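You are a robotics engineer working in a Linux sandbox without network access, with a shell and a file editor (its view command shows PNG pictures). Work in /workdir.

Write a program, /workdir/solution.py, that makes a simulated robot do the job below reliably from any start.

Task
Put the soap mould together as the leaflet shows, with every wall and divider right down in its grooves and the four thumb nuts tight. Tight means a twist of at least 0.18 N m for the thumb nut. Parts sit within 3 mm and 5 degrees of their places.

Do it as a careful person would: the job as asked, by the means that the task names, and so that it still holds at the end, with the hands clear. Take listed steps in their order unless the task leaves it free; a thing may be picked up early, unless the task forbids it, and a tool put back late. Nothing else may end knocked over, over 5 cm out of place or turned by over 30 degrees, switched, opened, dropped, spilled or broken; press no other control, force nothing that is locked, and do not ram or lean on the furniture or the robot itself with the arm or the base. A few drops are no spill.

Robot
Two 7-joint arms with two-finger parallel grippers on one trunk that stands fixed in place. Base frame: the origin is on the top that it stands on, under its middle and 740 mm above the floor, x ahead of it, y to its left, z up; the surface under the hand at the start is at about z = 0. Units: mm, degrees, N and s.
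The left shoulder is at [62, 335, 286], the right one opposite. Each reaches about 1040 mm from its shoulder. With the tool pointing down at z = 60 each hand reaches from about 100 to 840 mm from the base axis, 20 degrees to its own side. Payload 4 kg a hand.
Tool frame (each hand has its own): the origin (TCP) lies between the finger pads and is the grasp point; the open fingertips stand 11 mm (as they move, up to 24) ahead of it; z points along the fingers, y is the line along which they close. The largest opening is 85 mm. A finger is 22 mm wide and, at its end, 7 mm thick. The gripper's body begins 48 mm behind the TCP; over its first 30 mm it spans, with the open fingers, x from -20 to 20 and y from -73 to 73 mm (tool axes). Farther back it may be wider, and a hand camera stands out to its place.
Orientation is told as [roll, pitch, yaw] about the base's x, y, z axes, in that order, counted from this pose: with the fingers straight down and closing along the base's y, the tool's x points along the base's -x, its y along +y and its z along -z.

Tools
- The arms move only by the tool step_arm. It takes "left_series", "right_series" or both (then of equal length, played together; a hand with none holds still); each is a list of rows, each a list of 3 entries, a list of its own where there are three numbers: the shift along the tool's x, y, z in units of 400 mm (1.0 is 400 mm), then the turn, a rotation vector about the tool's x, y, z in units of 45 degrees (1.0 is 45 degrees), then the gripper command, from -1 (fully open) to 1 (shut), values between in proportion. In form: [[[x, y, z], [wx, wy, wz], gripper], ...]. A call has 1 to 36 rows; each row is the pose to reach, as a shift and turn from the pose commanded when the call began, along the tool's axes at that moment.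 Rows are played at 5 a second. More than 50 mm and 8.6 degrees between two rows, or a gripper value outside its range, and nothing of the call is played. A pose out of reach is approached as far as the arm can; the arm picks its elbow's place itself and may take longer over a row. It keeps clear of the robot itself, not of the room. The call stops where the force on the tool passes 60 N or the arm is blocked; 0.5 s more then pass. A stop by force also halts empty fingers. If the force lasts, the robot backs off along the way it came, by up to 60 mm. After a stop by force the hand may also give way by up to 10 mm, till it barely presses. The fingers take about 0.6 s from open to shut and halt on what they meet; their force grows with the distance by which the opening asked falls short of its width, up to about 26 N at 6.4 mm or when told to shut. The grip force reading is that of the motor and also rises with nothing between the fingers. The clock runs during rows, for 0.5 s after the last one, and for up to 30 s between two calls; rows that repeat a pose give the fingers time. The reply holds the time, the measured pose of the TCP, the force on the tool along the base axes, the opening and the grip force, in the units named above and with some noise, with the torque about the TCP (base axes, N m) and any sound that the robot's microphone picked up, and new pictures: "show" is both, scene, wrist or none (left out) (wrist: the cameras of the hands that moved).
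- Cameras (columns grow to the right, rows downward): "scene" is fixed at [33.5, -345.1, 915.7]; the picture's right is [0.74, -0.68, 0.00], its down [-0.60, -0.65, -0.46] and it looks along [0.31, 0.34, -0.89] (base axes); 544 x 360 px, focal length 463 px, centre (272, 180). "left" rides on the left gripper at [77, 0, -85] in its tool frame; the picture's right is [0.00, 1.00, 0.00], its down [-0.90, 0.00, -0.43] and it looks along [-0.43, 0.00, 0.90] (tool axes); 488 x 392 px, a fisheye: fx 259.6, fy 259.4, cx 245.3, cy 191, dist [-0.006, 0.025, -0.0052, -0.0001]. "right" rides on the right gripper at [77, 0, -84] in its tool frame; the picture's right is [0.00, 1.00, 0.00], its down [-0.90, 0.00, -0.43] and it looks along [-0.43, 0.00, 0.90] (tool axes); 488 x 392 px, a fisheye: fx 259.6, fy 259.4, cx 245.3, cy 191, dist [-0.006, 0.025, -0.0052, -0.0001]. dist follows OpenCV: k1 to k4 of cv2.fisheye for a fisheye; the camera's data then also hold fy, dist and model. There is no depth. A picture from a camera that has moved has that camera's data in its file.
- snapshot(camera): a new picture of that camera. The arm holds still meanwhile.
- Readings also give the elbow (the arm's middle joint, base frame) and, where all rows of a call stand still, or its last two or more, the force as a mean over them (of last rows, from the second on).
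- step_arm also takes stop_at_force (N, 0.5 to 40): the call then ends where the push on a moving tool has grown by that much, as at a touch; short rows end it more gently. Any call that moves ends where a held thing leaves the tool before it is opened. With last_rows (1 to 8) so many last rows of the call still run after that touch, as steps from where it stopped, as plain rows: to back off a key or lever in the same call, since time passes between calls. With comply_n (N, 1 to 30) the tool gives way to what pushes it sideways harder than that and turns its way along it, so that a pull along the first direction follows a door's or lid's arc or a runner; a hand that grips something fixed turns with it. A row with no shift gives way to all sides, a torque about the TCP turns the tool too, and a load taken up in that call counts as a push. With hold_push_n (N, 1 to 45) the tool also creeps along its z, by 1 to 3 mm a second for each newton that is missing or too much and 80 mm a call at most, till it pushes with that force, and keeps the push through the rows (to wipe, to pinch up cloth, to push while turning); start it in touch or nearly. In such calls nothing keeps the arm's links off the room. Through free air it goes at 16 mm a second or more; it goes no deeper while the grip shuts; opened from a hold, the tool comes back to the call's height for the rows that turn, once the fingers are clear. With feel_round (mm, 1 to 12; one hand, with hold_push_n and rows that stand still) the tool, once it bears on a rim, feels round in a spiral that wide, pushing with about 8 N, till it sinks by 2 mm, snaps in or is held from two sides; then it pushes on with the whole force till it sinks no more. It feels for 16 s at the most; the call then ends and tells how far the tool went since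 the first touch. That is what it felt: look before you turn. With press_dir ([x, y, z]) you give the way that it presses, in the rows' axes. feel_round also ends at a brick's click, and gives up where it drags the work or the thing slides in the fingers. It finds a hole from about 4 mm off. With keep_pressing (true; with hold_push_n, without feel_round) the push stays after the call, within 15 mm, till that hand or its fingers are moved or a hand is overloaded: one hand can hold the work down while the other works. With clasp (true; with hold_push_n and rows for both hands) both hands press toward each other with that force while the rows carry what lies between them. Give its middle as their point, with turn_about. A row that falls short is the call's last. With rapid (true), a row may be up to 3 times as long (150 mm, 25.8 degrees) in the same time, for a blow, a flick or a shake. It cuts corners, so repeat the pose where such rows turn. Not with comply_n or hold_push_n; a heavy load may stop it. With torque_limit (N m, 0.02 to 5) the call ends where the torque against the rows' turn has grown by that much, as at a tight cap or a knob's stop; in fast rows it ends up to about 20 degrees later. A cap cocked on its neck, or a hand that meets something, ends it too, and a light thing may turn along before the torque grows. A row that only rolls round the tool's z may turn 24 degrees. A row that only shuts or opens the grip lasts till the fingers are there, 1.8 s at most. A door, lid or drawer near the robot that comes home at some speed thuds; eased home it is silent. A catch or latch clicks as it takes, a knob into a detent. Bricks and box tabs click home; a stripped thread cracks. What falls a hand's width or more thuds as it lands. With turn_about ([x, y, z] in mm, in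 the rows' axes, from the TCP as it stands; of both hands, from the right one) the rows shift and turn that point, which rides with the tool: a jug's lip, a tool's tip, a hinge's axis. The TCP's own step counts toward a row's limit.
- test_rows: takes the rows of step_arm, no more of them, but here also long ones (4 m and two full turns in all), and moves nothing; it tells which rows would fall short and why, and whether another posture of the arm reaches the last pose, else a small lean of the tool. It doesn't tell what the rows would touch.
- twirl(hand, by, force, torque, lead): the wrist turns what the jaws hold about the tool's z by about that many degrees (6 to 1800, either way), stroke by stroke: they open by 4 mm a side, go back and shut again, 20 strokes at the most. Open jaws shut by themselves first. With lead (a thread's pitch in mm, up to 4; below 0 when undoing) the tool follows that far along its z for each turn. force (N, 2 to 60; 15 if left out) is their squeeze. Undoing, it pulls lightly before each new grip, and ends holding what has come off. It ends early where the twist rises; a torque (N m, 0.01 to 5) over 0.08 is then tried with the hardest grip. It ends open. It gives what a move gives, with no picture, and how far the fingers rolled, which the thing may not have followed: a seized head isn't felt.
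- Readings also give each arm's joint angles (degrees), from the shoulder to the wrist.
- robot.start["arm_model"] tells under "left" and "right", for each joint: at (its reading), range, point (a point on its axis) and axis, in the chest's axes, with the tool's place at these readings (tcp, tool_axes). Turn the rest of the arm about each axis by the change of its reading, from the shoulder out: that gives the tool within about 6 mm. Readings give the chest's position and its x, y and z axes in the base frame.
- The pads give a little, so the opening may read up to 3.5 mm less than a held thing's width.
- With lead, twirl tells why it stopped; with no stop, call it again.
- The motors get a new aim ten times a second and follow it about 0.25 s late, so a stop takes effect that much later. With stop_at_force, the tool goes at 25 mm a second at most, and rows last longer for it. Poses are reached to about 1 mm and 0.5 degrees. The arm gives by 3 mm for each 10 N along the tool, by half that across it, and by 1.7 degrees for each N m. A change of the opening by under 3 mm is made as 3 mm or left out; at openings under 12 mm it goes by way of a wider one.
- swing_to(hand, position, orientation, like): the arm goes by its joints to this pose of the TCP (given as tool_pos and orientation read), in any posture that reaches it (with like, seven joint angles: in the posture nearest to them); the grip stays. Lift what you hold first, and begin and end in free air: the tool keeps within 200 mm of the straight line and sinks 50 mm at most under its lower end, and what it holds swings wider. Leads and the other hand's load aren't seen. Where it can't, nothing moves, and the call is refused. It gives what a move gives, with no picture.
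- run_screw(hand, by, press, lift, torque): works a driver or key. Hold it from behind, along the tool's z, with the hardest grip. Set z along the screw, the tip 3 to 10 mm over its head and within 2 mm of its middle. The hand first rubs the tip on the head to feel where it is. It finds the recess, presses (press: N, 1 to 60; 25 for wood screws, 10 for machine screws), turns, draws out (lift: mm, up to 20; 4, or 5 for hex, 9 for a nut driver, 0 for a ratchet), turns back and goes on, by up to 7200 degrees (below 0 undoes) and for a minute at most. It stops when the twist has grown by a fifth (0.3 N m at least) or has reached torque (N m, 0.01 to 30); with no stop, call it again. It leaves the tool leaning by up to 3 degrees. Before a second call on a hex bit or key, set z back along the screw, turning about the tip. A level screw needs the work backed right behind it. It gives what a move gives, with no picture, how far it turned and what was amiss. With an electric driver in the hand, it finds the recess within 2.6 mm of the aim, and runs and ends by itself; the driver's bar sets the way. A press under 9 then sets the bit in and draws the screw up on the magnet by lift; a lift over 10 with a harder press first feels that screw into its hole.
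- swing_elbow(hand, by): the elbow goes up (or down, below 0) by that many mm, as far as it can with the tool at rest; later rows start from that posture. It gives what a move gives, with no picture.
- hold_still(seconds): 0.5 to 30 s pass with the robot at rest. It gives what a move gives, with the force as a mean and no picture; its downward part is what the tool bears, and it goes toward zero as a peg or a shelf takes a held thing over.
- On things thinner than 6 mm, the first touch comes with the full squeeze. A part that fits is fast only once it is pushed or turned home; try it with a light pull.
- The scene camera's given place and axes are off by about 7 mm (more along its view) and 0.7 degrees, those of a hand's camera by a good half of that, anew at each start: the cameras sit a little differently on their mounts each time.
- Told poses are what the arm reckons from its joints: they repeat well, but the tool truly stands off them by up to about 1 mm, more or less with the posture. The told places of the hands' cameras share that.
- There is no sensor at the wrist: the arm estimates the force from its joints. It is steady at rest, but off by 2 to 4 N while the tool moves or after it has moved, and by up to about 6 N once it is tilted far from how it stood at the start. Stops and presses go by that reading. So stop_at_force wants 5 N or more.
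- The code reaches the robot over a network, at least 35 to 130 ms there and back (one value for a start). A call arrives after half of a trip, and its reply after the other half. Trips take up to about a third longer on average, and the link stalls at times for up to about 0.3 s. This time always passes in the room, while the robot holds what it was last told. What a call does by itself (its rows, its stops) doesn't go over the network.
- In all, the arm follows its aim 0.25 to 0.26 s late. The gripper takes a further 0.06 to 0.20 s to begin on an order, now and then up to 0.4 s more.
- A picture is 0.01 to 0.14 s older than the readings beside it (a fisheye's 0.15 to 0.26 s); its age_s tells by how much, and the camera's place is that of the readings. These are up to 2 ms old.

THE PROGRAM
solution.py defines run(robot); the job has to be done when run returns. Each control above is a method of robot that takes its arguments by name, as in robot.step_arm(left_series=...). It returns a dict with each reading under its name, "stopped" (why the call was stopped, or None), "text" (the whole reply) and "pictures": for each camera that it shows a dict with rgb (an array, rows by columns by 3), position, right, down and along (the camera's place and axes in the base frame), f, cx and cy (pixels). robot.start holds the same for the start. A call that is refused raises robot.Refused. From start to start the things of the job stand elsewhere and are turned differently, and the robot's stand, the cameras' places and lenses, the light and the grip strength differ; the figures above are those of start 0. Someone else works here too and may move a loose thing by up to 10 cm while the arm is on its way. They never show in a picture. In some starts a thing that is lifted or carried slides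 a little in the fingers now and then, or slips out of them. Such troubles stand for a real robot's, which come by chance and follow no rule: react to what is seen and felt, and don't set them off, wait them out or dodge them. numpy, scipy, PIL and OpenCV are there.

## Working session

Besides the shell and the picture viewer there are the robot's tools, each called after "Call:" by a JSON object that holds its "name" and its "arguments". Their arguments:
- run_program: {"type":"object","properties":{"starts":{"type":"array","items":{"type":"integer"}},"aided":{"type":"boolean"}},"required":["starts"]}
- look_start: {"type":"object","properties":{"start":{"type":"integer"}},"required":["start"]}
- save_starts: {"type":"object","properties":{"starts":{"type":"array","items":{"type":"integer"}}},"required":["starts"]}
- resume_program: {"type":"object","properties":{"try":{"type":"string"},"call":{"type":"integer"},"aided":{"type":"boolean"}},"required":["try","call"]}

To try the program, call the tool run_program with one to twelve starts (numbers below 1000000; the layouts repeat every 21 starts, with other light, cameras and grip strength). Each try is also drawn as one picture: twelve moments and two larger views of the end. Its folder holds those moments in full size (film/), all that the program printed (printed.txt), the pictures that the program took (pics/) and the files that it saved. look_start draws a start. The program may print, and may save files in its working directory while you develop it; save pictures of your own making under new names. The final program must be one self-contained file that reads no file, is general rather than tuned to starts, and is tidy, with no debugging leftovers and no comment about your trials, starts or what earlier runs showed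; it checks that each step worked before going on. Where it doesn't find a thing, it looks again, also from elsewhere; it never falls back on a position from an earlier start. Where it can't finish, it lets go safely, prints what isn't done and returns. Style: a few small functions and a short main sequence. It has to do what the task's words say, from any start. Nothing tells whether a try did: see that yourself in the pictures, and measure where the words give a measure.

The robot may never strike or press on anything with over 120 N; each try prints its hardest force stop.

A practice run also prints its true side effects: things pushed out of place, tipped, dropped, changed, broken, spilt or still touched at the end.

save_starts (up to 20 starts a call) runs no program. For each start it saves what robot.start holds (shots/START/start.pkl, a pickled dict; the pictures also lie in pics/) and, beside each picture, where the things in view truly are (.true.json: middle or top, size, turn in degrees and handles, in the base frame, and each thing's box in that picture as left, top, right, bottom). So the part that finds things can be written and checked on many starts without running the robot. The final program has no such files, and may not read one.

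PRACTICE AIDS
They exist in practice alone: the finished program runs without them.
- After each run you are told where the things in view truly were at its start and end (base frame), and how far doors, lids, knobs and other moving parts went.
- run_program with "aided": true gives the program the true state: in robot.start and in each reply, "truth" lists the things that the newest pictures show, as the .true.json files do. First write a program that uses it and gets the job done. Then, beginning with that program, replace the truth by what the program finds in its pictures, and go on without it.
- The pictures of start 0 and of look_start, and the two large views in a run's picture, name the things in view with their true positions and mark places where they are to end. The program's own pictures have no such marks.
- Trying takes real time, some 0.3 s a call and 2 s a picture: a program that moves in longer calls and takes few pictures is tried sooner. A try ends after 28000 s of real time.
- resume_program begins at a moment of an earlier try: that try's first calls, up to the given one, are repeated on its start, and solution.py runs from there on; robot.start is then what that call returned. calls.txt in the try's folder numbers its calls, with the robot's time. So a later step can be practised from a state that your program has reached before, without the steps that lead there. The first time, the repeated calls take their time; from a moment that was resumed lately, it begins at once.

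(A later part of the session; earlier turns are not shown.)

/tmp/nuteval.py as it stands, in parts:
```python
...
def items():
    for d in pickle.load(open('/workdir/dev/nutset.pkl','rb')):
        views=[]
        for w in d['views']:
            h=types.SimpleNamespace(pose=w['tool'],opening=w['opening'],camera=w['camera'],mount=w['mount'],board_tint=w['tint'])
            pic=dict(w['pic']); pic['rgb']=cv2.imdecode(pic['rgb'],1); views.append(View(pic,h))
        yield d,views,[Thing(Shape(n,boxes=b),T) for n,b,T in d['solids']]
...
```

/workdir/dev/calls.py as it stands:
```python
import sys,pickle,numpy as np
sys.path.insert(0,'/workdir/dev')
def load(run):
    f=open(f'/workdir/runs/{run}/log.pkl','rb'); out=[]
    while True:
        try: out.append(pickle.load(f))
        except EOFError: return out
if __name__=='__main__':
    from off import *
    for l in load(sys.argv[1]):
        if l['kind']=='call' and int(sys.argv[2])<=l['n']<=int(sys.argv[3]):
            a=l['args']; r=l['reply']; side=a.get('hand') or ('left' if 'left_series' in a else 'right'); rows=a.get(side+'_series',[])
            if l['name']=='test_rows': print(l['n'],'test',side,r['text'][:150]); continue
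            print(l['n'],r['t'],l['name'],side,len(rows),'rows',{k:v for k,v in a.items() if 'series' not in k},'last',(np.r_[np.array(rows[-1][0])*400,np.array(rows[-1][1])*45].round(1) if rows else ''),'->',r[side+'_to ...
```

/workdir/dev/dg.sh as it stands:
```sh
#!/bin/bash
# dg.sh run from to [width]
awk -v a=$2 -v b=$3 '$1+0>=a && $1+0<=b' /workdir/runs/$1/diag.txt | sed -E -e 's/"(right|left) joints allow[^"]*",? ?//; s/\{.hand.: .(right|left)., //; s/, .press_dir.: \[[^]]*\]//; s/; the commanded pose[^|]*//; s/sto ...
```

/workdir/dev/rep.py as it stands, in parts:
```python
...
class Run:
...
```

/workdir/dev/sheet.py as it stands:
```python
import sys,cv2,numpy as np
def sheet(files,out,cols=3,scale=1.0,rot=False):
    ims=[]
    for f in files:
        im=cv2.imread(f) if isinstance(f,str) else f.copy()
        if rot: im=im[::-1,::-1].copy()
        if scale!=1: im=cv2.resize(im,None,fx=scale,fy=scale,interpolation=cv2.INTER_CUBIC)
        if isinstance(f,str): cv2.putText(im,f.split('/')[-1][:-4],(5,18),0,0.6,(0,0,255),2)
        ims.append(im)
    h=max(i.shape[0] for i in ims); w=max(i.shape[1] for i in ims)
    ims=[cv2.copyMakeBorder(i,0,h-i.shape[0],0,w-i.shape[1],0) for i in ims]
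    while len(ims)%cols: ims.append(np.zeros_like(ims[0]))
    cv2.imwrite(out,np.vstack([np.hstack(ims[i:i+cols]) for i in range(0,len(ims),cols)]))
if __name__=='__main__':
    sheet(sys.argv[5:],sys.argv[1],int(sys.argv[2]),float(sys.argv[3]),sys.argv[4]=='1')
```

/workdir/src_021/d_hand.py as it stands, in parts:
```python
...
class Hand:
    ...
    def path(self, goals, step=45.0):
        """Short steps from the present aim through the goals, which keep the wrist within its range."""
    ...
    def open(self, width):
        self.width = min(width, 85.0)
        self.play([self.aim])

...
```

```bash
cd /workdir; grep -n "MISHAP" runs/021_start146/diag.txt | cut -c1-120 | head -5; n=$(grep -m1 "MISHAP" runs/021_start146/diag.txt | awk '{print $1}'); dev/dg.sh 021_start146 $((n-60)) $((n+70)) 210
```

```text
330: 492 1153.8      MISHAP in misfit the thumb nut is not in its place
346: 519 1198.3          MISHAP in survey the left arm met something
351: 521 1199.7        MISHAP in put the thumb nut slipped out of the fingers
367: 541 1227.2        MISHAP in relocate the thumb nut is not where it was
396: 580 1285.9      MISHAP in misfit the thumb nut is not in its place
 433 1028.2 mould [431, 433] q 0.90 moved [-0. 0.1 -0.1] T[ 1. 0. -0.] dyaw 0 tilt 0
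 433 1028.2 -> refine thumb nut [431, 433] q 0.87 moved [-0.7 0.3 -4. -0.2 0.2 0. ] T[ 0.6 -0.4 -1. ] dyaw 0 tilt 0
 433 1028.2 -> misfit [-0.7 0.3 -4. -0.2 0.2 0. ]
 433 1028.2 start_nut 2
 433 1028.2 install thumb nut 2 setbacks 0
 433 1028.2 pick thumb nut [ 134. 169.4 16.9 -144.9 4.3] fallen
 434 1028.2 -> choose_pick right grip [ 3.9 0. 17.2 0. 15. 0. ] roll 0 tilt 11
 438 1034.5 -> refine thumb nut [436, 438] q 0.86 moved [ 1.4 -0.7 0.2 -4.5 -9.1 -22.6] T[ 0.5 2.1 -0.2] dyaw 0 tilt 0
 438 1034.5 -> relocate [ 133.9 169.2 17. -108. 0. ] T[ 0.1 0.8 -0. ] dyaw 0 tilt 0
 439 1034.5 -> choose_pick right grip [ 0. 0. 17.7 0. 0. 0. ] roll -6 tilt 0
 443 1040.2 -> refine thumb nut [441, 443] q 0.86 moved [-0.3 0.2 0.9 0.1 -0.3 4. ] T[-0. 0.4 -0.9] dyaw 0 tilt 0
 443 1040.2 -> relocate [134. 169.2 17. -73.9 0. ] T[ 0. 0.8 -0. ] dyaw 0 tilt 0
 444 1040.2 -> choose_pick right grip [ 0. 0. 17.7 0. 0. 0. ] roll -10 tilt 0
 448 1047.4 -> grasp width 25.9 off [ 0.1 0. 0.2 0. -0. 0. ]
 451 1049.5 put right [-94. 104. 70. -90. 0.] roll -0
 453 1051.6 mould [453] q 0.79 moved [ 0.6 -1.6 -0.3] T[ 0.4 1.6 -0. ] dyaw 0 tilt 0
 453 1051.6 -> refine thumb nut [453] q 0.75 moved [-0. 0.2 1. 0.5 -0.6 0. ] T[-0.1 0.4 -1.3] dyaw 0 tilt 1
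 455 1053.7 mould [455] q 0.79 moved [ 0.1 -0.1 0.1] T[ 0.3 1.7 -0. ] dyaw 0 tilt 0
 455 1053.7 -> refine thumb nut [455] q 0.72 moved [ 0. 0.1 0. -0.9 -0.3 0. ] T[ 0.4 0.3 -0.4] dyaw 0 tilt 0
 457 1059.1 right {'stop_at_force': 7} pos [216.0, 243.2, 114.4] F [-0.6, -1.5, 1.0] w 25.9 | r18 TOUCH
 457 1059.1 -> work_in 0.9
 457 1059.1 let go at [-94.1 104.6 70.9 -89.9 0.1] F [-0.6, -1.5, 1.0] w 25.9
 459 1061.0 misfit
 463 1064.8 mould [461, 463] q 0.78 moved [-0.1 0.6 -0.1] T[ 0.4 1.1 -0. ] dyaw 0 tilt 0
 463 1064.8 -> refine thumb nut [461, 463] q 0.90 moved [-0.5 -0.1 1.5 0. 0.6 0. ] T[-0.3 -0.1 -1.5] dyaw 0 tilt 0
 463 1064.8 -> misfit [-0.5 -0.1 1.5 0. 0.6 0. ]
 464 1064.8 misfit
 468 1069.6 mould [466, 468] q 0.78 moved [ 0.2 -0. -0. ] T[ 0.2 1.2 -0. ] dyaw 0 tilt 0
 468 1069.6 -> refine thumb nut [466, 468] q 0.88 moved [-0.8 -0.2 2. -1. 1.6 0. ] T[-0.4 -0.3 -2. ] dyaw 0 tilt 0
 468 1069.6 -> misfit [-0.8 -0.2 2. -1. 1.6 0. ]
 470 1111.8 twirl right 'by': 600, 'lead': 1.0, 'torque': 0.3} pos [225.4, 239.3, 113.5] F [0.1, -0.6, 1.4] w 0.0 | the grip shut on nothing | ['fingers rolled: 285.0', 'strokes: 3']
 473 1119.0 twirl right 'by': 600, 'lead': 1.0, 'torque': 0.3} pos [225.8, 240.6, 112.9] F [-1.2, -1.6, 1.6] w 0.0 | the jaws are shut, and hold nothing | ['fingers rolled: 0.0', 'strokes: 0']
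 476 1125.2 twirl right 'by': 600, 'lead': 1.0, 'torque': 0.3} pos [226.1, 241.6, 113.1] F [-1.7, -1.9, 1.1] w 0.0 | the jaws are shut, and hold nothing | ['fingers rolled: 0.0', 'strokes: 0']
 479 1131.4 twirl right 'by': 600, 'lead': 1.0, 'torque': 0.3} pos [227.6, 242.5, 113.5] F [-2.0, -3.0, -1.8] w 0.0 | the jaws are shut, and hold nothing | ['fingers rolled: 0.0', 'strokes: 0']
 482 1137.7 twirl right 'by': 600, 'lead': 1.0, 'torque': 0.3} pos [228.5, 243.8, 113.4] F [-1.8, -0.4, 0.0] w 0.0 | the jaws are shut, and hold nothing | ['fingers rolled: 0.0', 'strokes: 0']
 485 1143.9 twirl right 'by': 600, 'lead': 1.0, 'torque': 0.3} pos [228.9, 245.2, 113.5] F [-1.0, -1.6, 0.3] w 0.0 | the jaws are shut, and hold nothing | ['fingers rolled: 0.0', 'strokes: 0']
 488 1148.7 misfit
 492 1153.8 -> refine base [490, 492] q 0.45 moved [-14.4 6.3 0. 0. 0. -3.9] T[ 1.6 25.8 -0. ] dyaw 0 tilt 0
 492 1153.8 mould [490, 492] q 0.45 moved [-14.4 6.3 -3.9] T[ 1.6 25.8 -0. ] dyaw 0 tilt 0
 492 1153.8 -> refine thumb nut [490, 492] q 0.20 moved [ -4.5 1.3 -21.7 0.3 5.1 -0. ] T[-0.1 20.6 21.7] dyaw 0 tilt 0
 492 1153.8 MISHAP in misfit the thumb nut is not in its place
 492 1153.8 start_nut 2
 492 1153.8 install thumb nut 2 setbacks 1
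 492 1153.8 look_around thumb nut [211.1 260.4 75.3 -94.3 5.2]
 494 1166.1 swing_to right 'position': [380.0, -460.0, 280.0], 'orientation': [0, 0, 180], 'like': [0, 10, 0, 105, 0, 70, 20]} pos [379.7, -460.1, 280.0] F [-0.7, -2.0, 1.2] w 38.9 | None 
 502 1174.6 -> search thumb nut [496, 498] [385.7 56.5 84.3 180. 3.2] 0.69 cpu 2.9
 502 1174.6 pick thumb nut [385.7 56.5 84.3 180. 3.2] fallen
 503 1174.6 -> choose_pick left grip [ 0. 0. 23.2 0. 0. 0. ] roll 32 tilt 3
 507 1183.0 -> refine thumb nut [505, 507] q 0.95 moved [ 4.2 1.2 8.1 -3.3 -1.5 19. ] T[ 0.2 -0.6 -0.3] dyaw 0 tilt 0
 507 1183.0 -> relocate [383.8 60.6 92.3 123.9 0.4] T[ 0.2 -0.6 -0.3] dyaw 0 tilt 0
 508 1183.0 -> choose_pick left grip [ 0. 0. 17.7 0. 0. 0. ] roll 25 tilt 0
 511 1189.5 -> grasp width 26.8 off [-0.5 0. 0.1 0. -0.2 0. ]
 514 1191.5 put left [ 94. 104. 70. 150. 0.] roll 14
 516 1194.3 -> refine base [516] q 0.11 moved [-19.5 4.8 -0. 0. -0. -7.4] T[ 6.7 136.5 38. ] dyaw 36 tilt 13
 516 1194.3 survey
 519 1198.3 left {} pos [320.2, 115.1, 299.7] F [-0.1, 0.9, -10.2] w 25.9 | r4 the arm was blocked (hand on something outside)| ['stops so far: 1']
 519 1198.3 MISHAP in survey the left arm met something
 519 1198.3 start_nut 2
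 519 1198.3 install thumb nut 2 setbacks 2
 520 1198.3 put left [ 94. 104. 70. 165. 0.] roll -1
 521 1199.7 left {} pos [380.7, 209.3, 208.1] F [-1.1, 1.4, 1.9] w 0.0 | r4 the held thing left the tool| ['stops so far: 1']
 521 1199.7 MISHAP in put the thumb nut slipped out of the fingers
 521 1199.7 start_nut 2
 521 1199.7 install thumb nut 2 setbacks 3
 521 1199.7 look_around thumb nut [382.1 208.3 190.6 162.3 4.1]
 529 1210.2 -> search thumb nut [523, 525] [252.6 20.5 94.5 93. 173.7] 0.57 cpu 2.8
 529 1210.2 pick thumb nut [252.6 20.5 94.5 93. 173.7] fallen
 530 1210.2 test_rows left left hand would fall short: row 14, 15 (row 14: joint 6 at its end (1 is at the shoulder); short by 20.0 mm and 5.0 degrees; anoth
 532 1215.2 -> choose_pick right grip [ 13.6 0. -15.3 0. 120. 0. ] roll 94 tilt 55
 536 1221.6 -> refine thumb nut [534, 536] q 0.61 moved [-1. -1.9 -0.5 -4.3 6.3 9. ] T[ 0.3 -0.3 -3. ] dyaw 0 tilt 0
 536 1221.6 -> search thumb nut [534, 536] [254. 21.1 94.1 105.8 163.2] 0.41
 536 1221.6 -> refine thumb nut [534, 536] q 0.50 moved [-1. 0.3 -1.2 0.8 -5.3 5.2] T[ 0.9 -0.1 -3. ] dyaw 0 tilt 0
 536 1221.6 -> relocate [253.7 22.3 95. 114. 168.6] T[ 0.3 -0.3 -3. ] dyaw 0 tilt 0
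 537 1221.6 -> choose_pick right grip [ 13.6 0. -15.3 0. 120. 0. ] roll 96 tilt 49
 541 1227.2 -> refine thumb nut [539, 541] q 0.56 moved [-1.9 -0.9 0. 4. -1.6 -7.2] T[ 0.6 -2.3 -2.6] dyaw 0 tilt 0
 541 1227.2 -> search thumb nut [539, 541] [253.4 24.5 93.4 122.7 163.3] 0.32
 541 1227.2 -> refine thumb nut [539, 541] q 0.56 moved [ 0.4 0.1 -1.2 2. -7.3 -2.2] T[ 0.6 -2.4 -2.6] dyaw 0 tilt 0
 541 1227.2 MISHAP in relocate the thumb nut is not where it was
 542 1229.4 start_nut 2
 542 1229.4 install thumb nut 2 setbacks 4
 542 1229.4 look_around thumb nut [253.7 22.3 95. 99. 168.6]
 550 1238.4 -> search thumb nut [544, 546] [252.9 21.4 91.9 -29.4 2.5] 0.72 cpu 2.9
 550 1238.4 pick thumb nut [155.3 49.9 17.1 72.8 2.9] fallen
 552 1244.2 -> choose_pick left grip [ 0. 0. 17.7 0. 0. 0. ] roll 103 tilt 3
 556 1252.4 -> refine thumb nut [554, 556] q 0.99 moved [ 0. 0.2 0.8 -2.9 1. -5.1] T[-0.3 -0.1 -1. ] dyaw 0 tilt 0
 556 1252.4 -> relocate [155.8 50.1 17. -7.5 0. ] T[-0.8 -0.1 -0. ] dyaw 0 tilt 0
 557 1252.4 -> choose_pick left grip [ 0. 0. 17.7 0. 0. 0. ] roll 111 tilt 0
 560 1259.1 -> grasp width 27.5 off [0.6 0. 0.8 0. 0.1 0. ]
```

View /workdir/runs/021_start146/film.png

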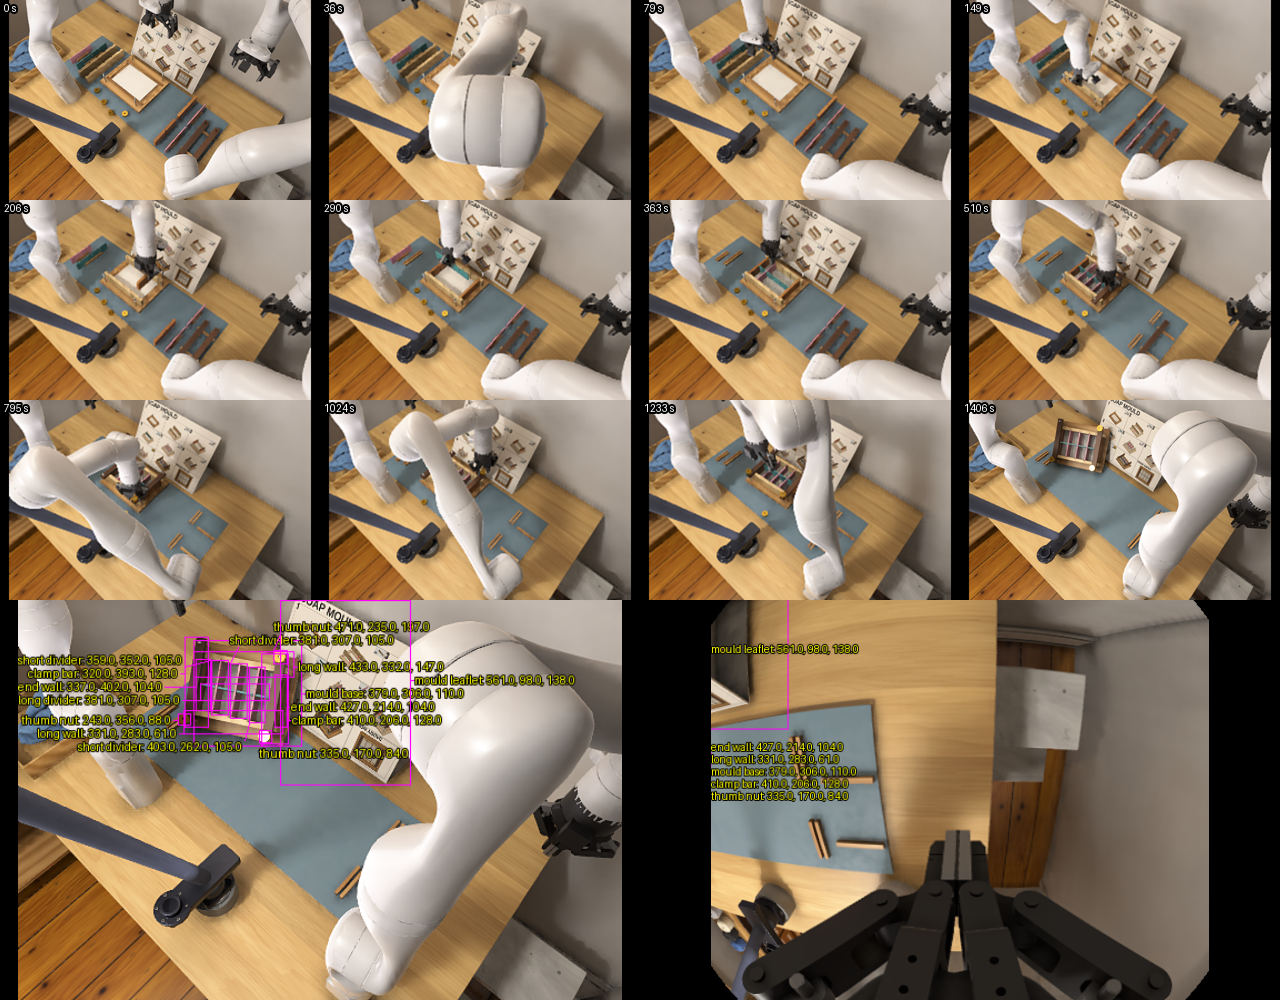

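```bash
cd /workdir && cat > /tmp/tw.py <<'EOF'
import sys,glob
sys.path.insert(0,'/workdir/dev')
from rep import *
np.set_printoptions(precision=0,suppress=True,linewidth=220)
for name in sys.argv[1:]:
    R=Run(name); print(name); last=None
    for n,c in R.calls.items():
        if c['name']=='twirl':
            side=c['args']['hand']; p=R.calls[n-1]['reply']; r=c['reply']
            if side+'_tool_pos' not in p: continue
            d=np.array(r[side+'_tool_pos'])-p[side+'_tool_pos']; o=np.array(r[side+'_orientation'])
            key=(side,tuple(np.round(np.array(p[side+'_tool_pos'][:2])/30)))
            if key!=last or norm(d[:2])>1.5 or abs(o[:2]).max()>1.5: print(n,side[0],np.array(p[side+'_tool_pos']),'J',np.array(p[side+'_joint angles']),'->',np.array(r[side+'_joint angles']),'d %.1f %.1f %.1f'%tuple(d),'tilt %.1f %.1f'%tuple(o[:2]),'t %.0f'%(r['t']-p['t']),r['fingers rolled'],r['strokes'],str(r['stopped'])[:20])
            last=key
EOF
python3 /tmp/tw.py 021_start146 021_start130 021_start129 021_start144; python3 - <<'EOF'
import pickle
s=pickle.load(open('/workdir/shots/20/start.pkl','rb'))
for k,v in s['arm_model']['right'].items(): print(k,v)
EOF
```

```text
021_start146
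364 r [216.  36. 114.] J [ -83.  -34. -132.  111.  -34.   49.   59.] -> [ -78.  -38. -123.  111.  -40.   53.   65.] d -0.1 -0.1 -2.1 tilt 0.0 0.0 t 57 600.0 5 None
420 r [403.  36. 115.] J [-115.  -42. -145.   90.  -27.   57.   38.] -> [ -99.  -56. -109.   90.  -54.   74.   -2.] d 0.0 0.0 -1.2 tilt 0.1 0.3 t 46 600.0 5 None
470 r [217. 243. 114.] J [ -87.  -55. -135.   68.  -37.   72.   40.] -> [-104.  -48. -172.   69.   -6.   63.   98.] d 8.6 -4.0 -0.9 tilt -0.1 -0.3 t 38 285.0 3 the grip shut on not
473 r [226. 241. 113.] J [ -90.  -53. -140.   68.  -34.   70.   39.] -> [ -90.  -54. -140.   68.  -34.   70.   39.] d -0.1 0.0 -0.1 tilt 0.1 -0.1 t 2 0.0 0 the jaws are shut, a
021_start130
393 r [215. 245. 114.] J [ -83.  -59. -122.   67.  -48.   77.   47.] -> [ -88.  -54. -138.   67.  -35.   71.  101.] d -0.3 -0.2 -2.0 tilt -0.2 -0.4 t 64 600.0 6 None
399 r [216. 245. 110.] J [ -86.  -56. -133.   67.  -39.   72.   42.] -> [-104.  -48. -171.   70.   -8.   62.   70.] d 7.5 -8.7 0.5 tilt 0.1 0.0 t 54 495.0 4 the grip shut on not
453 r [209.  58. 114.] J [ -94.  -32. -151.  108.  -21.   46.   27.] -> [-106.  -29. -167.  110.   -9.   42.   77.] d 2.2 -4.7 -2.3 tilt 0.5 0.2 t 25 120.0 2 the grip shut on not
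468 r [227.  65. 113.] J [ -88.  -35. -139.  106.  -29.   49.   35.] -> [ -88.  -35. -139.  106.  -29.   49.   35.] d -0.3 0.7 1.1 tilt 0.9 0.6 t 3 0.0 0 the jaws are shut, a
482 r [208. 101. 115.] J [ -87.  -38. -142.  100.  -28.   53.   39.] -> [ -89.  -38. -143.  100.  -28.   53.   99.] d 1.5 -0.3 -1.7 tilt -0.6 0.4 t 60 600.0 5 None
529 r [394.  73. 114.] J [-106.  -48. -132.   86.  -38.   64.   48.] -> [ -98.  -59. -109.   85.  -56.   76.   -0.] d 1.4 0.2 -2.4 tilt 0.1 0.0 t 47 600.0 5 None
578 l [425. 277. 114.] J [ 20.  24.  15. 118. -10.  39.  25.] -> [-12.  27. -27. 116.  19.  40.  58.] d 0.8 1.4 -1.1 tilt -0.1 0.2 t 47 600.0 5 None
615 l [394.  73. 112.] J [ 24.  31. -19. 107.  14.  44.   3.] -> [ 15.  34. -32. 107.  25.  46.  50.] d 0.9 -0.3 -1.2 tilt 0.1 0.0 t 41 393.0 5 the twist at the wri
632 l [208. 102. 110.] J [ 37.  18. -24. 133.  13.  31.  -3.] -> [  5.  37. -73. 132.  50.  48. 100.] d 0.4 -0.7 -1.2 tilt -0.4 0.3 t 32 324.0 4 the twist at the wri
650 r [240. 306. 110.] J [ 65.  61. -28.  47.  26.  76.  11.] -> [ 72.  59.  -5.  47.   4.  74. -58.] d 0.1 0.4 -1.8 tilt 0.1 -0.3 t 64 560.0 7 the twist at the wri
021_start129
372 r [216.  39. 114.] J [ 40.  34. -40. 110.  29.  46.  -5.] -> [ 58.  28. -12. 110.   9.  42. -46.] d 0.7 -0.6 -1.3 tilt 0.6 -0.4 t 47 600.0 5 None
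422 r [404.  38. 114.] J [ 36.  39. -17.  90.  14.  53.   2.] -> [ 51.  38.   6.  91.  -4.  52. -45.] d -0.2 -0.5 -1.5 tilt 0.4 0.1 t 47 600.0 5 None
466 r [218. 246. 114.] J [75. 49.  1. 68. -1. 63. 16.] -> [ 76.  49.   3.  67.  -2.  64. -44.] d -1.0 -0.2 -1.5 tilt 0.8 0.0 t 46 600.0 5 None
533 l [406. 245. 115.] J [ 14.  23.   1. 120.  -0.  38.   3.] -> [ -2.  25. -21. 118.  14.  39.  47.] d -0.2 0.0 -2.0 tilt 0.1 -0.6 t 47 600.0 5 None
571 r [218. 248. 110.] J [ 62.  52. -28.  67.  24.  66.   0.] -> [ 65.  51. -19.  67.  16.  64. -12.] d -0.2 0.2 -1.6 tilt -0.1 0.1 t 42 432.0 5 the twist at the wri
588 r [405.  38. 109.] J [ 37.  40. -16.  90.  13.  52.   3.] -> [ 47.  38.   0.  91.  -0.  51. -35.] d -0.7 -0.7 -1.2 tilt 0.1 0.0 t 40 401.0 5 the twist at the wri
591 r [404.  37. 108.] J [ 39.  39. -13.  90.  10.  52.   5.] -> [ 40.  39. -11.  90.   9.  52.  -0.] d 0.6 0.0 0.1 tilt 0.0 -0.2 t 12 2.0 2 the twist at the wri
605 r [217.  39. 109.] J [ 53.  30. -19. 111.  14.  42.  -5.] -> [  92.   31.   36.  113.  -26.   44. -168.] d -1.0 0.5 -1.8 tilt 0.1 -0.2 t 40 352.0 6 the twist at the wri
021_start144
347 l [217.  36. 114.] J [ 48.  22. -17. 123.  11.  36. -13.] -> [ 36.  25. -35. 123.  24.  38.  33.] d -1.7 -0.5 -1.3 tilt -0.7 0.0 t 47 600.0 5 None
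397 r [216. 245. 114.] J [ 54.  57. -47.  67.  40.  72. -10.] -> [ 69.  49. -11.  68.   9.  63. -51.] d -0.2 -0.4 -1.0 tilt -0.3 -0.1 t 46 600.0 5 None
441 r [404.  37. 114.] J [ 38.  39. -14.  90.  11.  52.   4.] -> [ 50.  38.   5.  91.  -4.  51. -44.] d 0.0 -1.0 -2.6 tilt 0.3 0.5 t 47 600.0 5 None
487 l [404. 245. 115.] J [ 13.  23.  -1. 120.   0.  38.  16.] -> [ -6.  26. -27. 119.  19.  39.  57.] d 0.2 -1.4 -1.8 tilt 0.0 -0.3 t 46 600.0 5 None
524 l [404.  36. 111.] J [ 29.  34. -17. 101.  13.  46.  -7.] -> [ 20.  37. -32. 100.  25.  50.  49.] d -0.1 -0.6 0.0 tilt 0.2 -0.3 t 41 402.0 5 the twist at the wri
542 r [217. 245. 112.] J [ 64.  51. -23.  68.  19.  65.   3.] -> [  80.   49.   12.   69.  -10.   63. -115.] d 0.2 -0.7 -1.3 tilt -0.1 -0.3 t 34 349.0 4 the twist at the wri
559 r [216.  37. 110.] J [ 50.  30. -23. 111.  17.  42.   7.] -> [ 60.  28.  -9. 112.   7.  40. -37.] d -0.7 0.1 -1.9 tilt 0.0 0.1 t 40 401.0 5 the twist at the wri
at [-46.46, 41.1, -88.86, 95.88, 41.31, 84.77, 133.38]
range [[-175.0, 175.0], [-126.0, 126.0], [-175.0, 175.0], [2.0, 145.0], [-175.0, 175.0], [-117.0, 117.0], [-175.0, 175.0]]
point [[60.0, -330.0, -128.3], [56.1, -333.7, 0.0], [146.7, -438.3, 158.6], [238.8, -535.0, 321.3], [378.3, -380.7, 306.7], [450.7, -304.0, 297.1], [450.7, -303.8, 129.7]]
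axis [[0.0, 0.0, 1.0], [0.7249, 0.6889, 0.0], [-0.4528, 0.4765, -0.7536], [-0.5046, 0.5599, 0.6572], [-0.6848, -0.7231, 0.0903], [-0.7261, 0.6876, -0.0003], [-0.0008, -0.0005, 1.0]]
slides [False, False, False, False, False, False, False]
tcp [450.9, -303.7, -12.4]
tool_axes [[-1.0, 0.001, -0.0008], [0.001, 1.0, 0.0005], [0.0008, 0.0005, -1.0]]
```

```bash
cd /workdir && cat > /tmp/flip.py <<'EOF'
import sys,glob
sys.path.insert(0,'/workdir/dev')
from calls import load
import numpy as np
np.set_printoptions(precision=0,suppress=True,linewidth=220)
for d in sorted(glob.glob('/workdir/runs/021*')+glob.glob('/workdir/runs/019*')+glob.glob('/workdir/runs/017*')):
    name=d.split('/')[-1]; L=[l for l in load(name) if l['kind']=='call' and 'left_tool_pos' in l['reply']]; out=[]
    for side in ('left','right'):
        J=np.array([l['reply'][side+'_joint angles'] for l in L]); P=np.array([l['reply'][side+'_tool_pos'] for l in L]); n=np.array([l['n'] for l in L])
        f=(J[:,1]<0)|(abs(J[:,2])>100); i=np.flatnonzero(np.diff(np.r_[0,f,0]))
        for a,b in zip(i[::2],i[1::2]): out.append('%s %d-%d %s J%s'%(side[0],n[a],n[b-1],P[a],J[a,:3]))
        tw=np.array([l['name']=='twirl' and l['args']['hand']==side for l in L])&~f
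        if tw.any(): out.append('%s twirl |J3|<=%.0f J2>=%.0f'%(side[0],abs(J[tw,2]).max(),J[tw,1].min()))
    print(name,' | '.join(out))
EOF
python3 /tmp/flip.py; dev/dg.sh 021_start130 396 500 170 | grep -E "MISHAP|mould|refine base|misfit \[|twirl|pick|search" | cut -c1-150
```

```text
017_start18 l 6-7 [250. 210. 280.] J[ 56. -11.  19.] | l 10-11 [250. 390. 280.] J[ 36. -20.  38.] | l 238-241 [250. 391. 240.] J[ 22. -14.  32.] | l 246-249 [249. 392. 240.] J[ 20. -14.  30.] | l 254-257 [249. 392. 240.] J[ 12. -12.  24.] | l 262-265 [249. 392. 240.] J[ 10. -12.  23.] | l 270-273 [250. 391. 240.] J[  8. -12.  21.] | l 278-281 [249. 389. 239.] J[  6. -12.  19.] | l 286-289 [249. 388. 240.] J[  8. -12.  20.] | l 294-297 [250. 392. 240.] J[  6. -12.  20.] | l 304-305 [244. 239. 292.] J[ 27. -13.   1.] | l 308-309 [244. 418. 292.] J[ 11. -16.  27.] | l twirl |J3|<=36 J2>=24 | r 19-20 [ 250. -149.  279.] J[-26.  -7. -62.] | r 23-33 [ 249. -329.  279.] J[-46. -18. -31.] | r 317-318 [ 250. -130.  290.] J[ 18.  -3. -26.] | r 321-322 [ 250. -310.  290.] J[ -2. -15.  -5.] | r twirl |J3|<=32 J2>=28
017_start2 l 6-7 [251. 211. 280.] J[ 40. -10.   7.] | l 10-11 [251. 390. 280.] J[ 22. -17.  29.] | l twirl |J3|<=95 J2>=19 | r 19-20 [ 249. -150.  280.] J[-20.  -6. -56.] | r 23-24 [ 249. -330.  280.] J[-39. -17. -27.] | r twirl |J3|<=6 J2>=46
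017_start20 l 6-7 [250. 211. 280.] J[ 42. -10.   8.] | l 10-11 [251. 390. 280.] J[ 23. -17.  30.] | l twirl |J3|<=31 J2>=24 | r 19-20 [ 250. -150.  280.] J[-27.  -7. -61.] | r 23-33 [ 250. -330.  280.] J[-45. -18. -30.] | r twirl |J3|<=25 J2>=27
017_start34 l 7-8 [251. 210. 281.] J[24. -9. -7.] | l 11-12 [250. 390. 280.] J[  4. -14.  16.] | l twirl |J3|<=56 J2>=20 | r 1-3 [ 381. -257.  343.] J[123. -30.  76.] | r 20-21 [ 250. -150.  280.] J[ 17.  -4. -24.] | r 24-25 [ 250. -330.  280.] J[ -3. -15.  -2.] | r twirl |J3|<=14 J2>=32
017_start4 l 6-7 [250. 210. 280.] J[ 45. -10.  11.] | l 10-11 [251. 391. 281.] J[ 26. -18.  32.] | l twirl |J3|<=29 J2>=25 | r 19-20 [ 250. -150.  279.] J[-26.  -7. -61.] | r 23-33 [ 251. -330.  280.] J[-45. -17. -31.] | r twirl |J3|<=26 J2>=27
017_start6 l 6-7 [250. 210. 280.] J[29. -9. -2.] | l 10-11 [250. 390. 279.] J[ 12. -16.  22.] | l twirl |J3|<=83 J2>=17 | r 19-20 [ 249. -149.  280.] J[ -7.  -5. -46.] | r 23-24 [ 250. -329.  279.] J[-30. -16. -21.] | r twirl |J3|<=12 J2>=32
019_start110 l 6-7 [251. 210. 281.] J[36. -9.  3.] | l 10-11 [250. 390. 280.] J[ 19. -16.  27.] | l 46-47 [232. 217. 267.] J[ 59. -13.  20.] | l 50-51 [232. 396. 266.] J[ 40. -24.  40.] | l twirl |J3|<=75 J2>=20 | r 19-20 [ 250. -151.  280.] J[-20.  -6. -56.] | r 23-24 [ 250. -330.  280.] J[-40. -17. -27.] | r 55-73 [236.  31. 302.] J[ -79.  -21. -124.] | r twirl |J3|<=12 J2>=32
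019_start113 l 6-7 [250. 209. 280.] J[23. -9. -8.] | l 10-11 [251. 390. 280.] J[  2. -14.  15.] | l 588-589 [240. 206. 200.] J[ 23.  -3. -10.] | l 600-601 [241. 204. 200.] J[-41.  -6. -68.] | l twirl |J3|<=82 J2>=26 | r 19-20 [ 250. -150.  280.] J[-20.  -6. -56.] | r 23-24 [ 250. -330.  280.] J[-39. -17. -27.] | r twirl |J3|<=10 J2>=29
019_start114 l 6-7 [249. 211. 279.] J[ 29. -10.  -2.] | l 10-11 [251. 390. 281.] J[ 12. -15.  22.] | l twirl |J3|<=53 J2>=34 | r 19-20 [ 249. -150.  280.] J[-28.  -7. -63.] | r 23-24 [ 250. -329.  280.] J[-45. -18. -31.] | r twirl |J3|<=13 J2>=31
019_start115 l 6-7 [250. 210. 280.] J[ 43. -10.   9.] | l 10-11 [249. 389. 279.] J[ 25. -17.  31.] | l twirl |J3|<=37 J2>=29 | r 19-20 [ 250. -150.  280.] J[-18.  -6. -55.] | r 23-24 [ 250. -330.  281.] J[-38. -17. -26.] | r 265-266 [ 249. -222.  240.] J[-51. -19. -59.] | r 271-272 [ 250. -402.  240.] J[-118.   24. -119.] | r twirl |J3|<=26 J2>=29
019_start116 l 6-7 [250. 210. 280.] J[ 20.  -9. -10.] | l 10-11 [250. 390. 279.] J[ -0. -14.  14.] | l 681-682 [243. 205. 200.] J[ 23.  -3. -11.] | l 693-694 [244. 204. 200.] J[-26.  -3. -56.] | l twirl |J3|<=83 J2>=17 | r 19-20 [ 250. -150.  280.] J[-24.  -6. -59.] | r 23-24 [ 250. -330.  279.] J[-40. -17. -27.] | r twirl |J3|<=11 J2>=29
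019_start117 l 6-7 [250. 210. 280.] J[ 26. -10.  -5.] | l 10-11 [251. 390. 281.] J[  8. -15.  19.] | l twirl |J3|<=54 J2>=19 | r 19-20 [ 250. -150.  280.] J[-26.  -7. -61.] | r 23-24 [ 249. -330.  281.] J[-39. -17. -27.] | r twirl |J3|<=12 J2>=32
019_start118 l 6-7 [250. 210. 280.] J[ 38. -10.   5.] | l 10-11 [250. 390. 280.] J[ 22. -17.  29.] | l 446-453 [249. 139. 240.] J[ 35.  -0. -10.] | l twirl |J3|<=60 J2>=19 | r 19-20 [ 249. -150.  280.] J[-14.  -6. -52.] | r 23-24 [ 250. -330.  280.] J[-34. -16. -24.] | r 324-325 [ 250. -222.  240.] J[-43. -16. -56.] | r 330-331 [ 250. -402.  240.] J[-77. -14. -43.] | r 338-339 [ 250. -285.  240.] J[-51. -18. -46.] | r 344-345 [ 251. -465.  240.] J[-80.  -6. -40.] | r twirl |J3|<=12 J2>=32
019_start119 l 7-8 [250. 210. 280.] J[25. -9. -6.] | l 11-12 [251. 390. 280.] J[  5. -15.  16.] | l twirl |J3|<=74 J2>=19 | r 1-3 [ 375. -266.  345.] J[120. -31.  74.] | r 20-21 [ 249. -150.  280.] J[ 17.  -4. -24.] | r 24-25 [ 252. -330.  281.] J[ -3. -14.  -2.] | r twirl |J3|<=6 J2>=32
021_start126 l 6-7 [250. 209. 281.] J[28. -9. -4.] | l 10-11 [251. 389. 280.] J[ 10. -15.  21.] | l twirl |J3|<=68 J2>=18 | r 19-20 [ 250. -150.  280.] J[-24.  -7. -60.] | r 23-24 [ 250. -330.  280.] J[-38. -17. -26.] | r twirl |J3|<=11 J2>=32
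021_start129 l 6-7 [250. 210. 280.] J[ 38. -10.   4.] | l 10-11 [249. 390. 279.] J[ 21. -17.  28.] | l twirl |J3|<=46 J2>=24 | r 19-20 [ 250. -150.  280.] J[ 29.  -4. -13.] | r 23-24 [ 251. -330.  280.] J[  9. -15.   6.] | r twirl |J3|<=36 J2>=28
021_start130 l 6-7 [250. 210. 280.] J[27. -9. -4.] | l 10-11 [251. 390. 280.] J[  9. -15.  20.] | l twirl |J3|<=73 J2>=20 | r 19-20 [ 250. -150.  280.] J[-20.  -6. -56.] | r 23-24 [ 249. -329.  280.] J[-36. -16. -25.] | r 355-570 [105. 142. 139.] J[ -67.  -38. -144.] | r twirl |J3|<=18 J2>=59
021_start135 l 6-7 [250. 210. 280.] J[ 31. -10.  -1.] | l 10-11 [250. 390. 280.] J[ 14. -16.  24.] | l twirl |J3|<=69 J2>=19 | r 19-20 [ 250. -151.  280.] J[-25.  -7. -60.] | r 23-24 [ 250. -330.  280.] J[-40. -17. -27.] | r twirl |J3|<=13 J2>=31
021_start141 l 6-7 [249. 210. 280.] J[ 29. -10.  -2.] | l 10-11 [250. 390. 282.] J[ 12. -15.  21.] | l twirl |J3|<=60 J2>=19 | r 19-20 [ 249. -150.  280.] J[-19.  -6. -55.] | r 23-24 [ 250. -329.  280.] J[-37. -16. -26.] | r twirl |J3|<=12 J2>=32
021_start142 l 6-7 [250. 210. 280.] J[25. -9. -6.] | l 10-11 [250. 390. 280.] J[  4. -15.  17.] | l twirl |J3|<=54 J2>=20 | r 19-20 [ 250. -151.  280.] J[-13.  -5. -50.] | r 23-24 [ 250. -330.  280.] J[-35. -16. -24.] | r twirl |J3|<=12 J2>=32
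021_start143 l 6-7 [251. 210. 280.] J[24. -9. -6.] | l 10-11 [249. 389. 279.] J[  7. -15.  18.] | l twirl |J3|<=71 J2>=19 | r 19-20 [ 250. -150.  280.] J[-19.  -5. -55.] | r 23-24 [ 249. -329.  280.] J[-38. -17. -26.] | r twirl |J3|<=12 J2>=32
021_start144 l 7-8 [250. 210. 281.] J[32. -9.  0.] | l 11-12 [251. 390. 280.] J[ 16. -16.  25.] | l 153-156 [250. 336. 240.] J[ 16. -13.  14.] | l 159-160 [249. 516. 240.] J[-3. -3. 41.] | l twirl |J3|<=40 J2>=25 | r 1-3 [ 426. -337.  289.] J[120. -42.  80.] | r 20-21 [ 249. -150.  280.] J[ 17.  -4. -24.] | r 24-25 [ 250. -329.  280.] J[ -3. -15.  -2.] | r twirl |J3|<=21 J2>=28
021_start145 l 6-7 [250. 210. 279.] J[24. -9. -7.] | l 10-11 [249. 390. 279.] J[  3. -15.  16.] | l 331-336 [240.  52. 286.] J[ 30. -14. -16.] | l 503-504 [250. 150. 240.] J[ 33.  -1. -10.] | l 507-510 [320. 312. 240.] J[13. -2.  9.] | l twirl |J3|<=77 J2>=17 | r 19-20 [ 250. -150.  280.] J[-26.  -7. -61.] | r 23-24 [ 250. -330.  281.] J[-40. -17. -28.] | r twirl |J3|<=14 J2>=32
021_start146 l 6-7 [250. 210. 279.] J[37. -9.  4.] | l 10-11 [251. 390. 281.] J[ 21. -16.  28.] | l 495-502 [249. 170. 239.] J[50. -4.  9.] | l 519-519 [320. 115. 300.] J[72. -5. 31.] | l 528-529 [272. 299. 239.] J[ 58. -13.  41.] | l 587-588 [317. 333. 240.] J[ 95.  16. 115.] | l 591-592 [258. 197. 261.] J[124.  29. 124.] | l 595-599 [258. 376. 261.] J[100.  22. 139.] | l 627-632 [250. 159. 240.] J[ 22.  -2. -19.] | r 19-20 [ 250. -150.  280.] J[-25.  -7. -60.] | r 23-24 [ 250. -330.  280.] J[-40. -17. -27.] | r 329-493 [105.  56. 137.] J[ -57.  -29. -133.] | r 605-606 [ 233. -189.  301.] J[ 36. -11.  -2.] | r 609-610 [ 233. -368.  301.] J[ 21. -21.  22.]
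 396 837.5 twirl right 'by': 600, 'lead': 1.0, 'torque': 0.3} pos [215.6, 245.3, 110.4] F [-2.1, -0.1, -0.1] w 41.6 | None | ['fingers rolled: 600.0',
 399 895.0 twirl right 'by': np.float64(600.0), 'lead': 1.0, 'torque': 0.3} pos [223.1, 236.6, 110.7] F [-1.5, -1.4, 0.5] w 0.0 | the grip shut on not
 402 902.1 twirl right 'by': np.float64(105.0), 'lead': 1.0, 'torque': 0.3} pos [222.9, 236.9, 110.4] F [-1.7, 2.2, 1.0] w 0.0 | the jaws are shut, an
 405 908.7 twirl right 'by': np.float64(105.0), 'lead': 1.0, 'torque': 0.3} pos [224.1, 237.2, 110.5] F [-0.1, 1.1, 0.8] w 0.0 | the jaws are shut, an
 408 915.3 twirl right 'by': np.float64(105.0), 'lead': 1.0, 'torque': 0.3} pos [224.5, 237.6, 110.7] F [-2.6, 1.4, 0.7] w 0.0 | the jaws are shut, an
 415 924.5 -> refine base [413, 415] q 0.78 moved [-1.1 16.7 0. 0. 0. -2.9] T[ 0.1 -1.1 -0. ] dyaw -1 tilt 0
 415 924.5 mould [413, 415] q 0.78 moved [-1.1 16.7 -2.9] T[ 0.1 -1.1 -0. ] dyaw -1 tilt 0
 415 924.5 -> misfit [-0.1 0.4 -3.4 -2.9 2.2 -0.1]
 415 924.5 pick thumb nut [154.6 244.4 17.3 142.6 7.3] fallen
 417 924.5 -> choose_pick right grip [ -4.7 0. 20.1 0. -15. 0. ] roll 98 tilt 13
 422 933.4 -> choose_pick right grip [ 0. 0. 17.7 0. 0. 0. ] roll 102 tilt 0
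 427 939.9 -> choose_pick right grip [ 0. 0. 17.7 0. 0. 0. ] roll 104 tilt 0
 436 953.1 mould [436] q 0.87 moved [-1.3 0.4 0.2] T[ 1.4 -1.6 -0. ] dyaw -1 tilt 0
 438 955.4 mould [438] q 0.81 moved [ 0. -0.1 -0. ] T[ 1.3 -1.4 -0. ] dyaw -1 tilt 0
 446 967.5 mould [444, 446] q 0.82 moved [-0.1 0.1 0. ] T[ 1.4 -1.5 -0. ] dyaw -1 tilt 0
 446 967.5 -> misfit [-0.1 -0.1 1.1 -0.8 -1.5 0. ]
 451 975.1 mould [449, 451] q 0.78 moved [ 0.2 -0.4 0.1] T[ 1.3 -1.2 -0. ] dyaw -1 tilt 0
 451 975.1 -> misfit [ 0.4 -0.4 -0.3 -1.3 -1.2 0. ]
 453 1004.9 twirl right 'by': 600, 'lead': 1.0, 'torque': 0.3} pos [211.6, 53.4, 111.5] F [0.0, -0.1, 0.3] w 0.0 | the grip shut on nothing | ['finger
 456 1011.9 twirl right 'by': 600, 'lead': 1.0, 'torque': 0.3} pos [215.8, 56.4, 112.6] F [-1.5, 1.4, 1.0] w 0.0 | the jaws are shut, and hold nothing
 459 1018.5 twirl right 'by': 600, 'lead': 1.0, 'torque': 0.3} pos [217.2, 57.9, 113.6] F [-0.1, -0.5, -0.2] w 0.0 | the jaws are shut, and hold nothi
 462 1025.1 twirl right 'by': 600, 'lead': 1.0, 'torque': 0.3} pos [218.6, 59.3, 113.9] F [-1.5, 0.6, -0.4] w 0.0 | the jaws are shut, and hold nothin
 465 1031.7 twirl right 'by': 600, 'lead': 1.0, 'torque': 0.3} pos [220.2, 60.9, 113.8] F [-2.1, -0.3, -0.2] w 0.0 | the jaws are shut, and hold nothi
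 468 1038.5 twirl right 'by': 600, 'lead': 1.0, 'torque': 0.3} pos [226.4, 65.8, 114.1] F [-1.9, -0.9, 0.3] w 0.0 | the jaws are shut, and hold nothin
 475 1047.6 -> refine base [473, 475] q 0.76 moved [ 7. 33. -0. 0. 0. -6.2] T[ 2.1 -0.9 -0. ] dyaw -1 tilt 0
 475 1047.6 mould [473, 475] q 0.76 moved [ 7. 33. -6.2] T[ 2.1 -0.9 -0. ] dyaw -1 tilt 0
 475 1047.6 -> misfit [ 0.1 0.3 0.2 3.6 -3. -0.1]
 475 1047.6 MISHAP in start_nut the thumb nut has not gone down its thread
 480 1053.3 mould [478, 480] q 0.79 moved [ 0.6 -0.2 -0. ] T[ 1.5 -0.6 -0. ] dyaw -1 tilt 0
 480 1053.3 -> misfit [ 0.2 -0.8 0.4 -1. -2.6 -0. ]
 482 1117.7 twirl right 'by': 600, 'lead': 1.0, 'torque': 0.3} pos [209.7, 100.8, 112.9] F [-1.7, -0.8, -0.8] w 42.0 | None | ['fingers rolled: 600.0'
 485 1189.4 twirl right 'by': 600, 'lead': 1.0, 'torque': 0.3} pos [208.6, 100.5, 112.0] F [-0.7, 0.5, 0.2] w 41.6 | None | ['fingers rolled: 472.0', 
 488 1260.9 twirl right 'by': 600, 'lead': 1.0, 'torque': 0.3} pos [208.8, 100.8, 109.4] F [-1.5, -0.3, -0.7] w 38.8 | None | ['fingers rolled: 580.0'
 491 1290.0 twirl right 'by': np.float64(148.0), 'lead': 1.0, 'torque': 0.3} pos [209.1, 100.7, 109.0] F [-0.9, 0.8, -0.4] w 38.8 | None | ['fingers r
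 498 1299.8 mould [496, 498] q 0.78 moved [-0. -0.6 0.3] T[ 1.6 -1.1 -0. ] dyaw -1 tilt 0
 498 1299.8 -> misfit [ 0.1 -0.7 -4.9 -1.6 -2.1 -0. ]
 498 1299.8 pick thumb nut [ 128.5 58.1 16.1 -120.9 8.5] fallen
 499 1299.8 -> choose_pick right grip [ 0. 0. 20.7 0. 0. 0. ] roll -1 tilt 9
```

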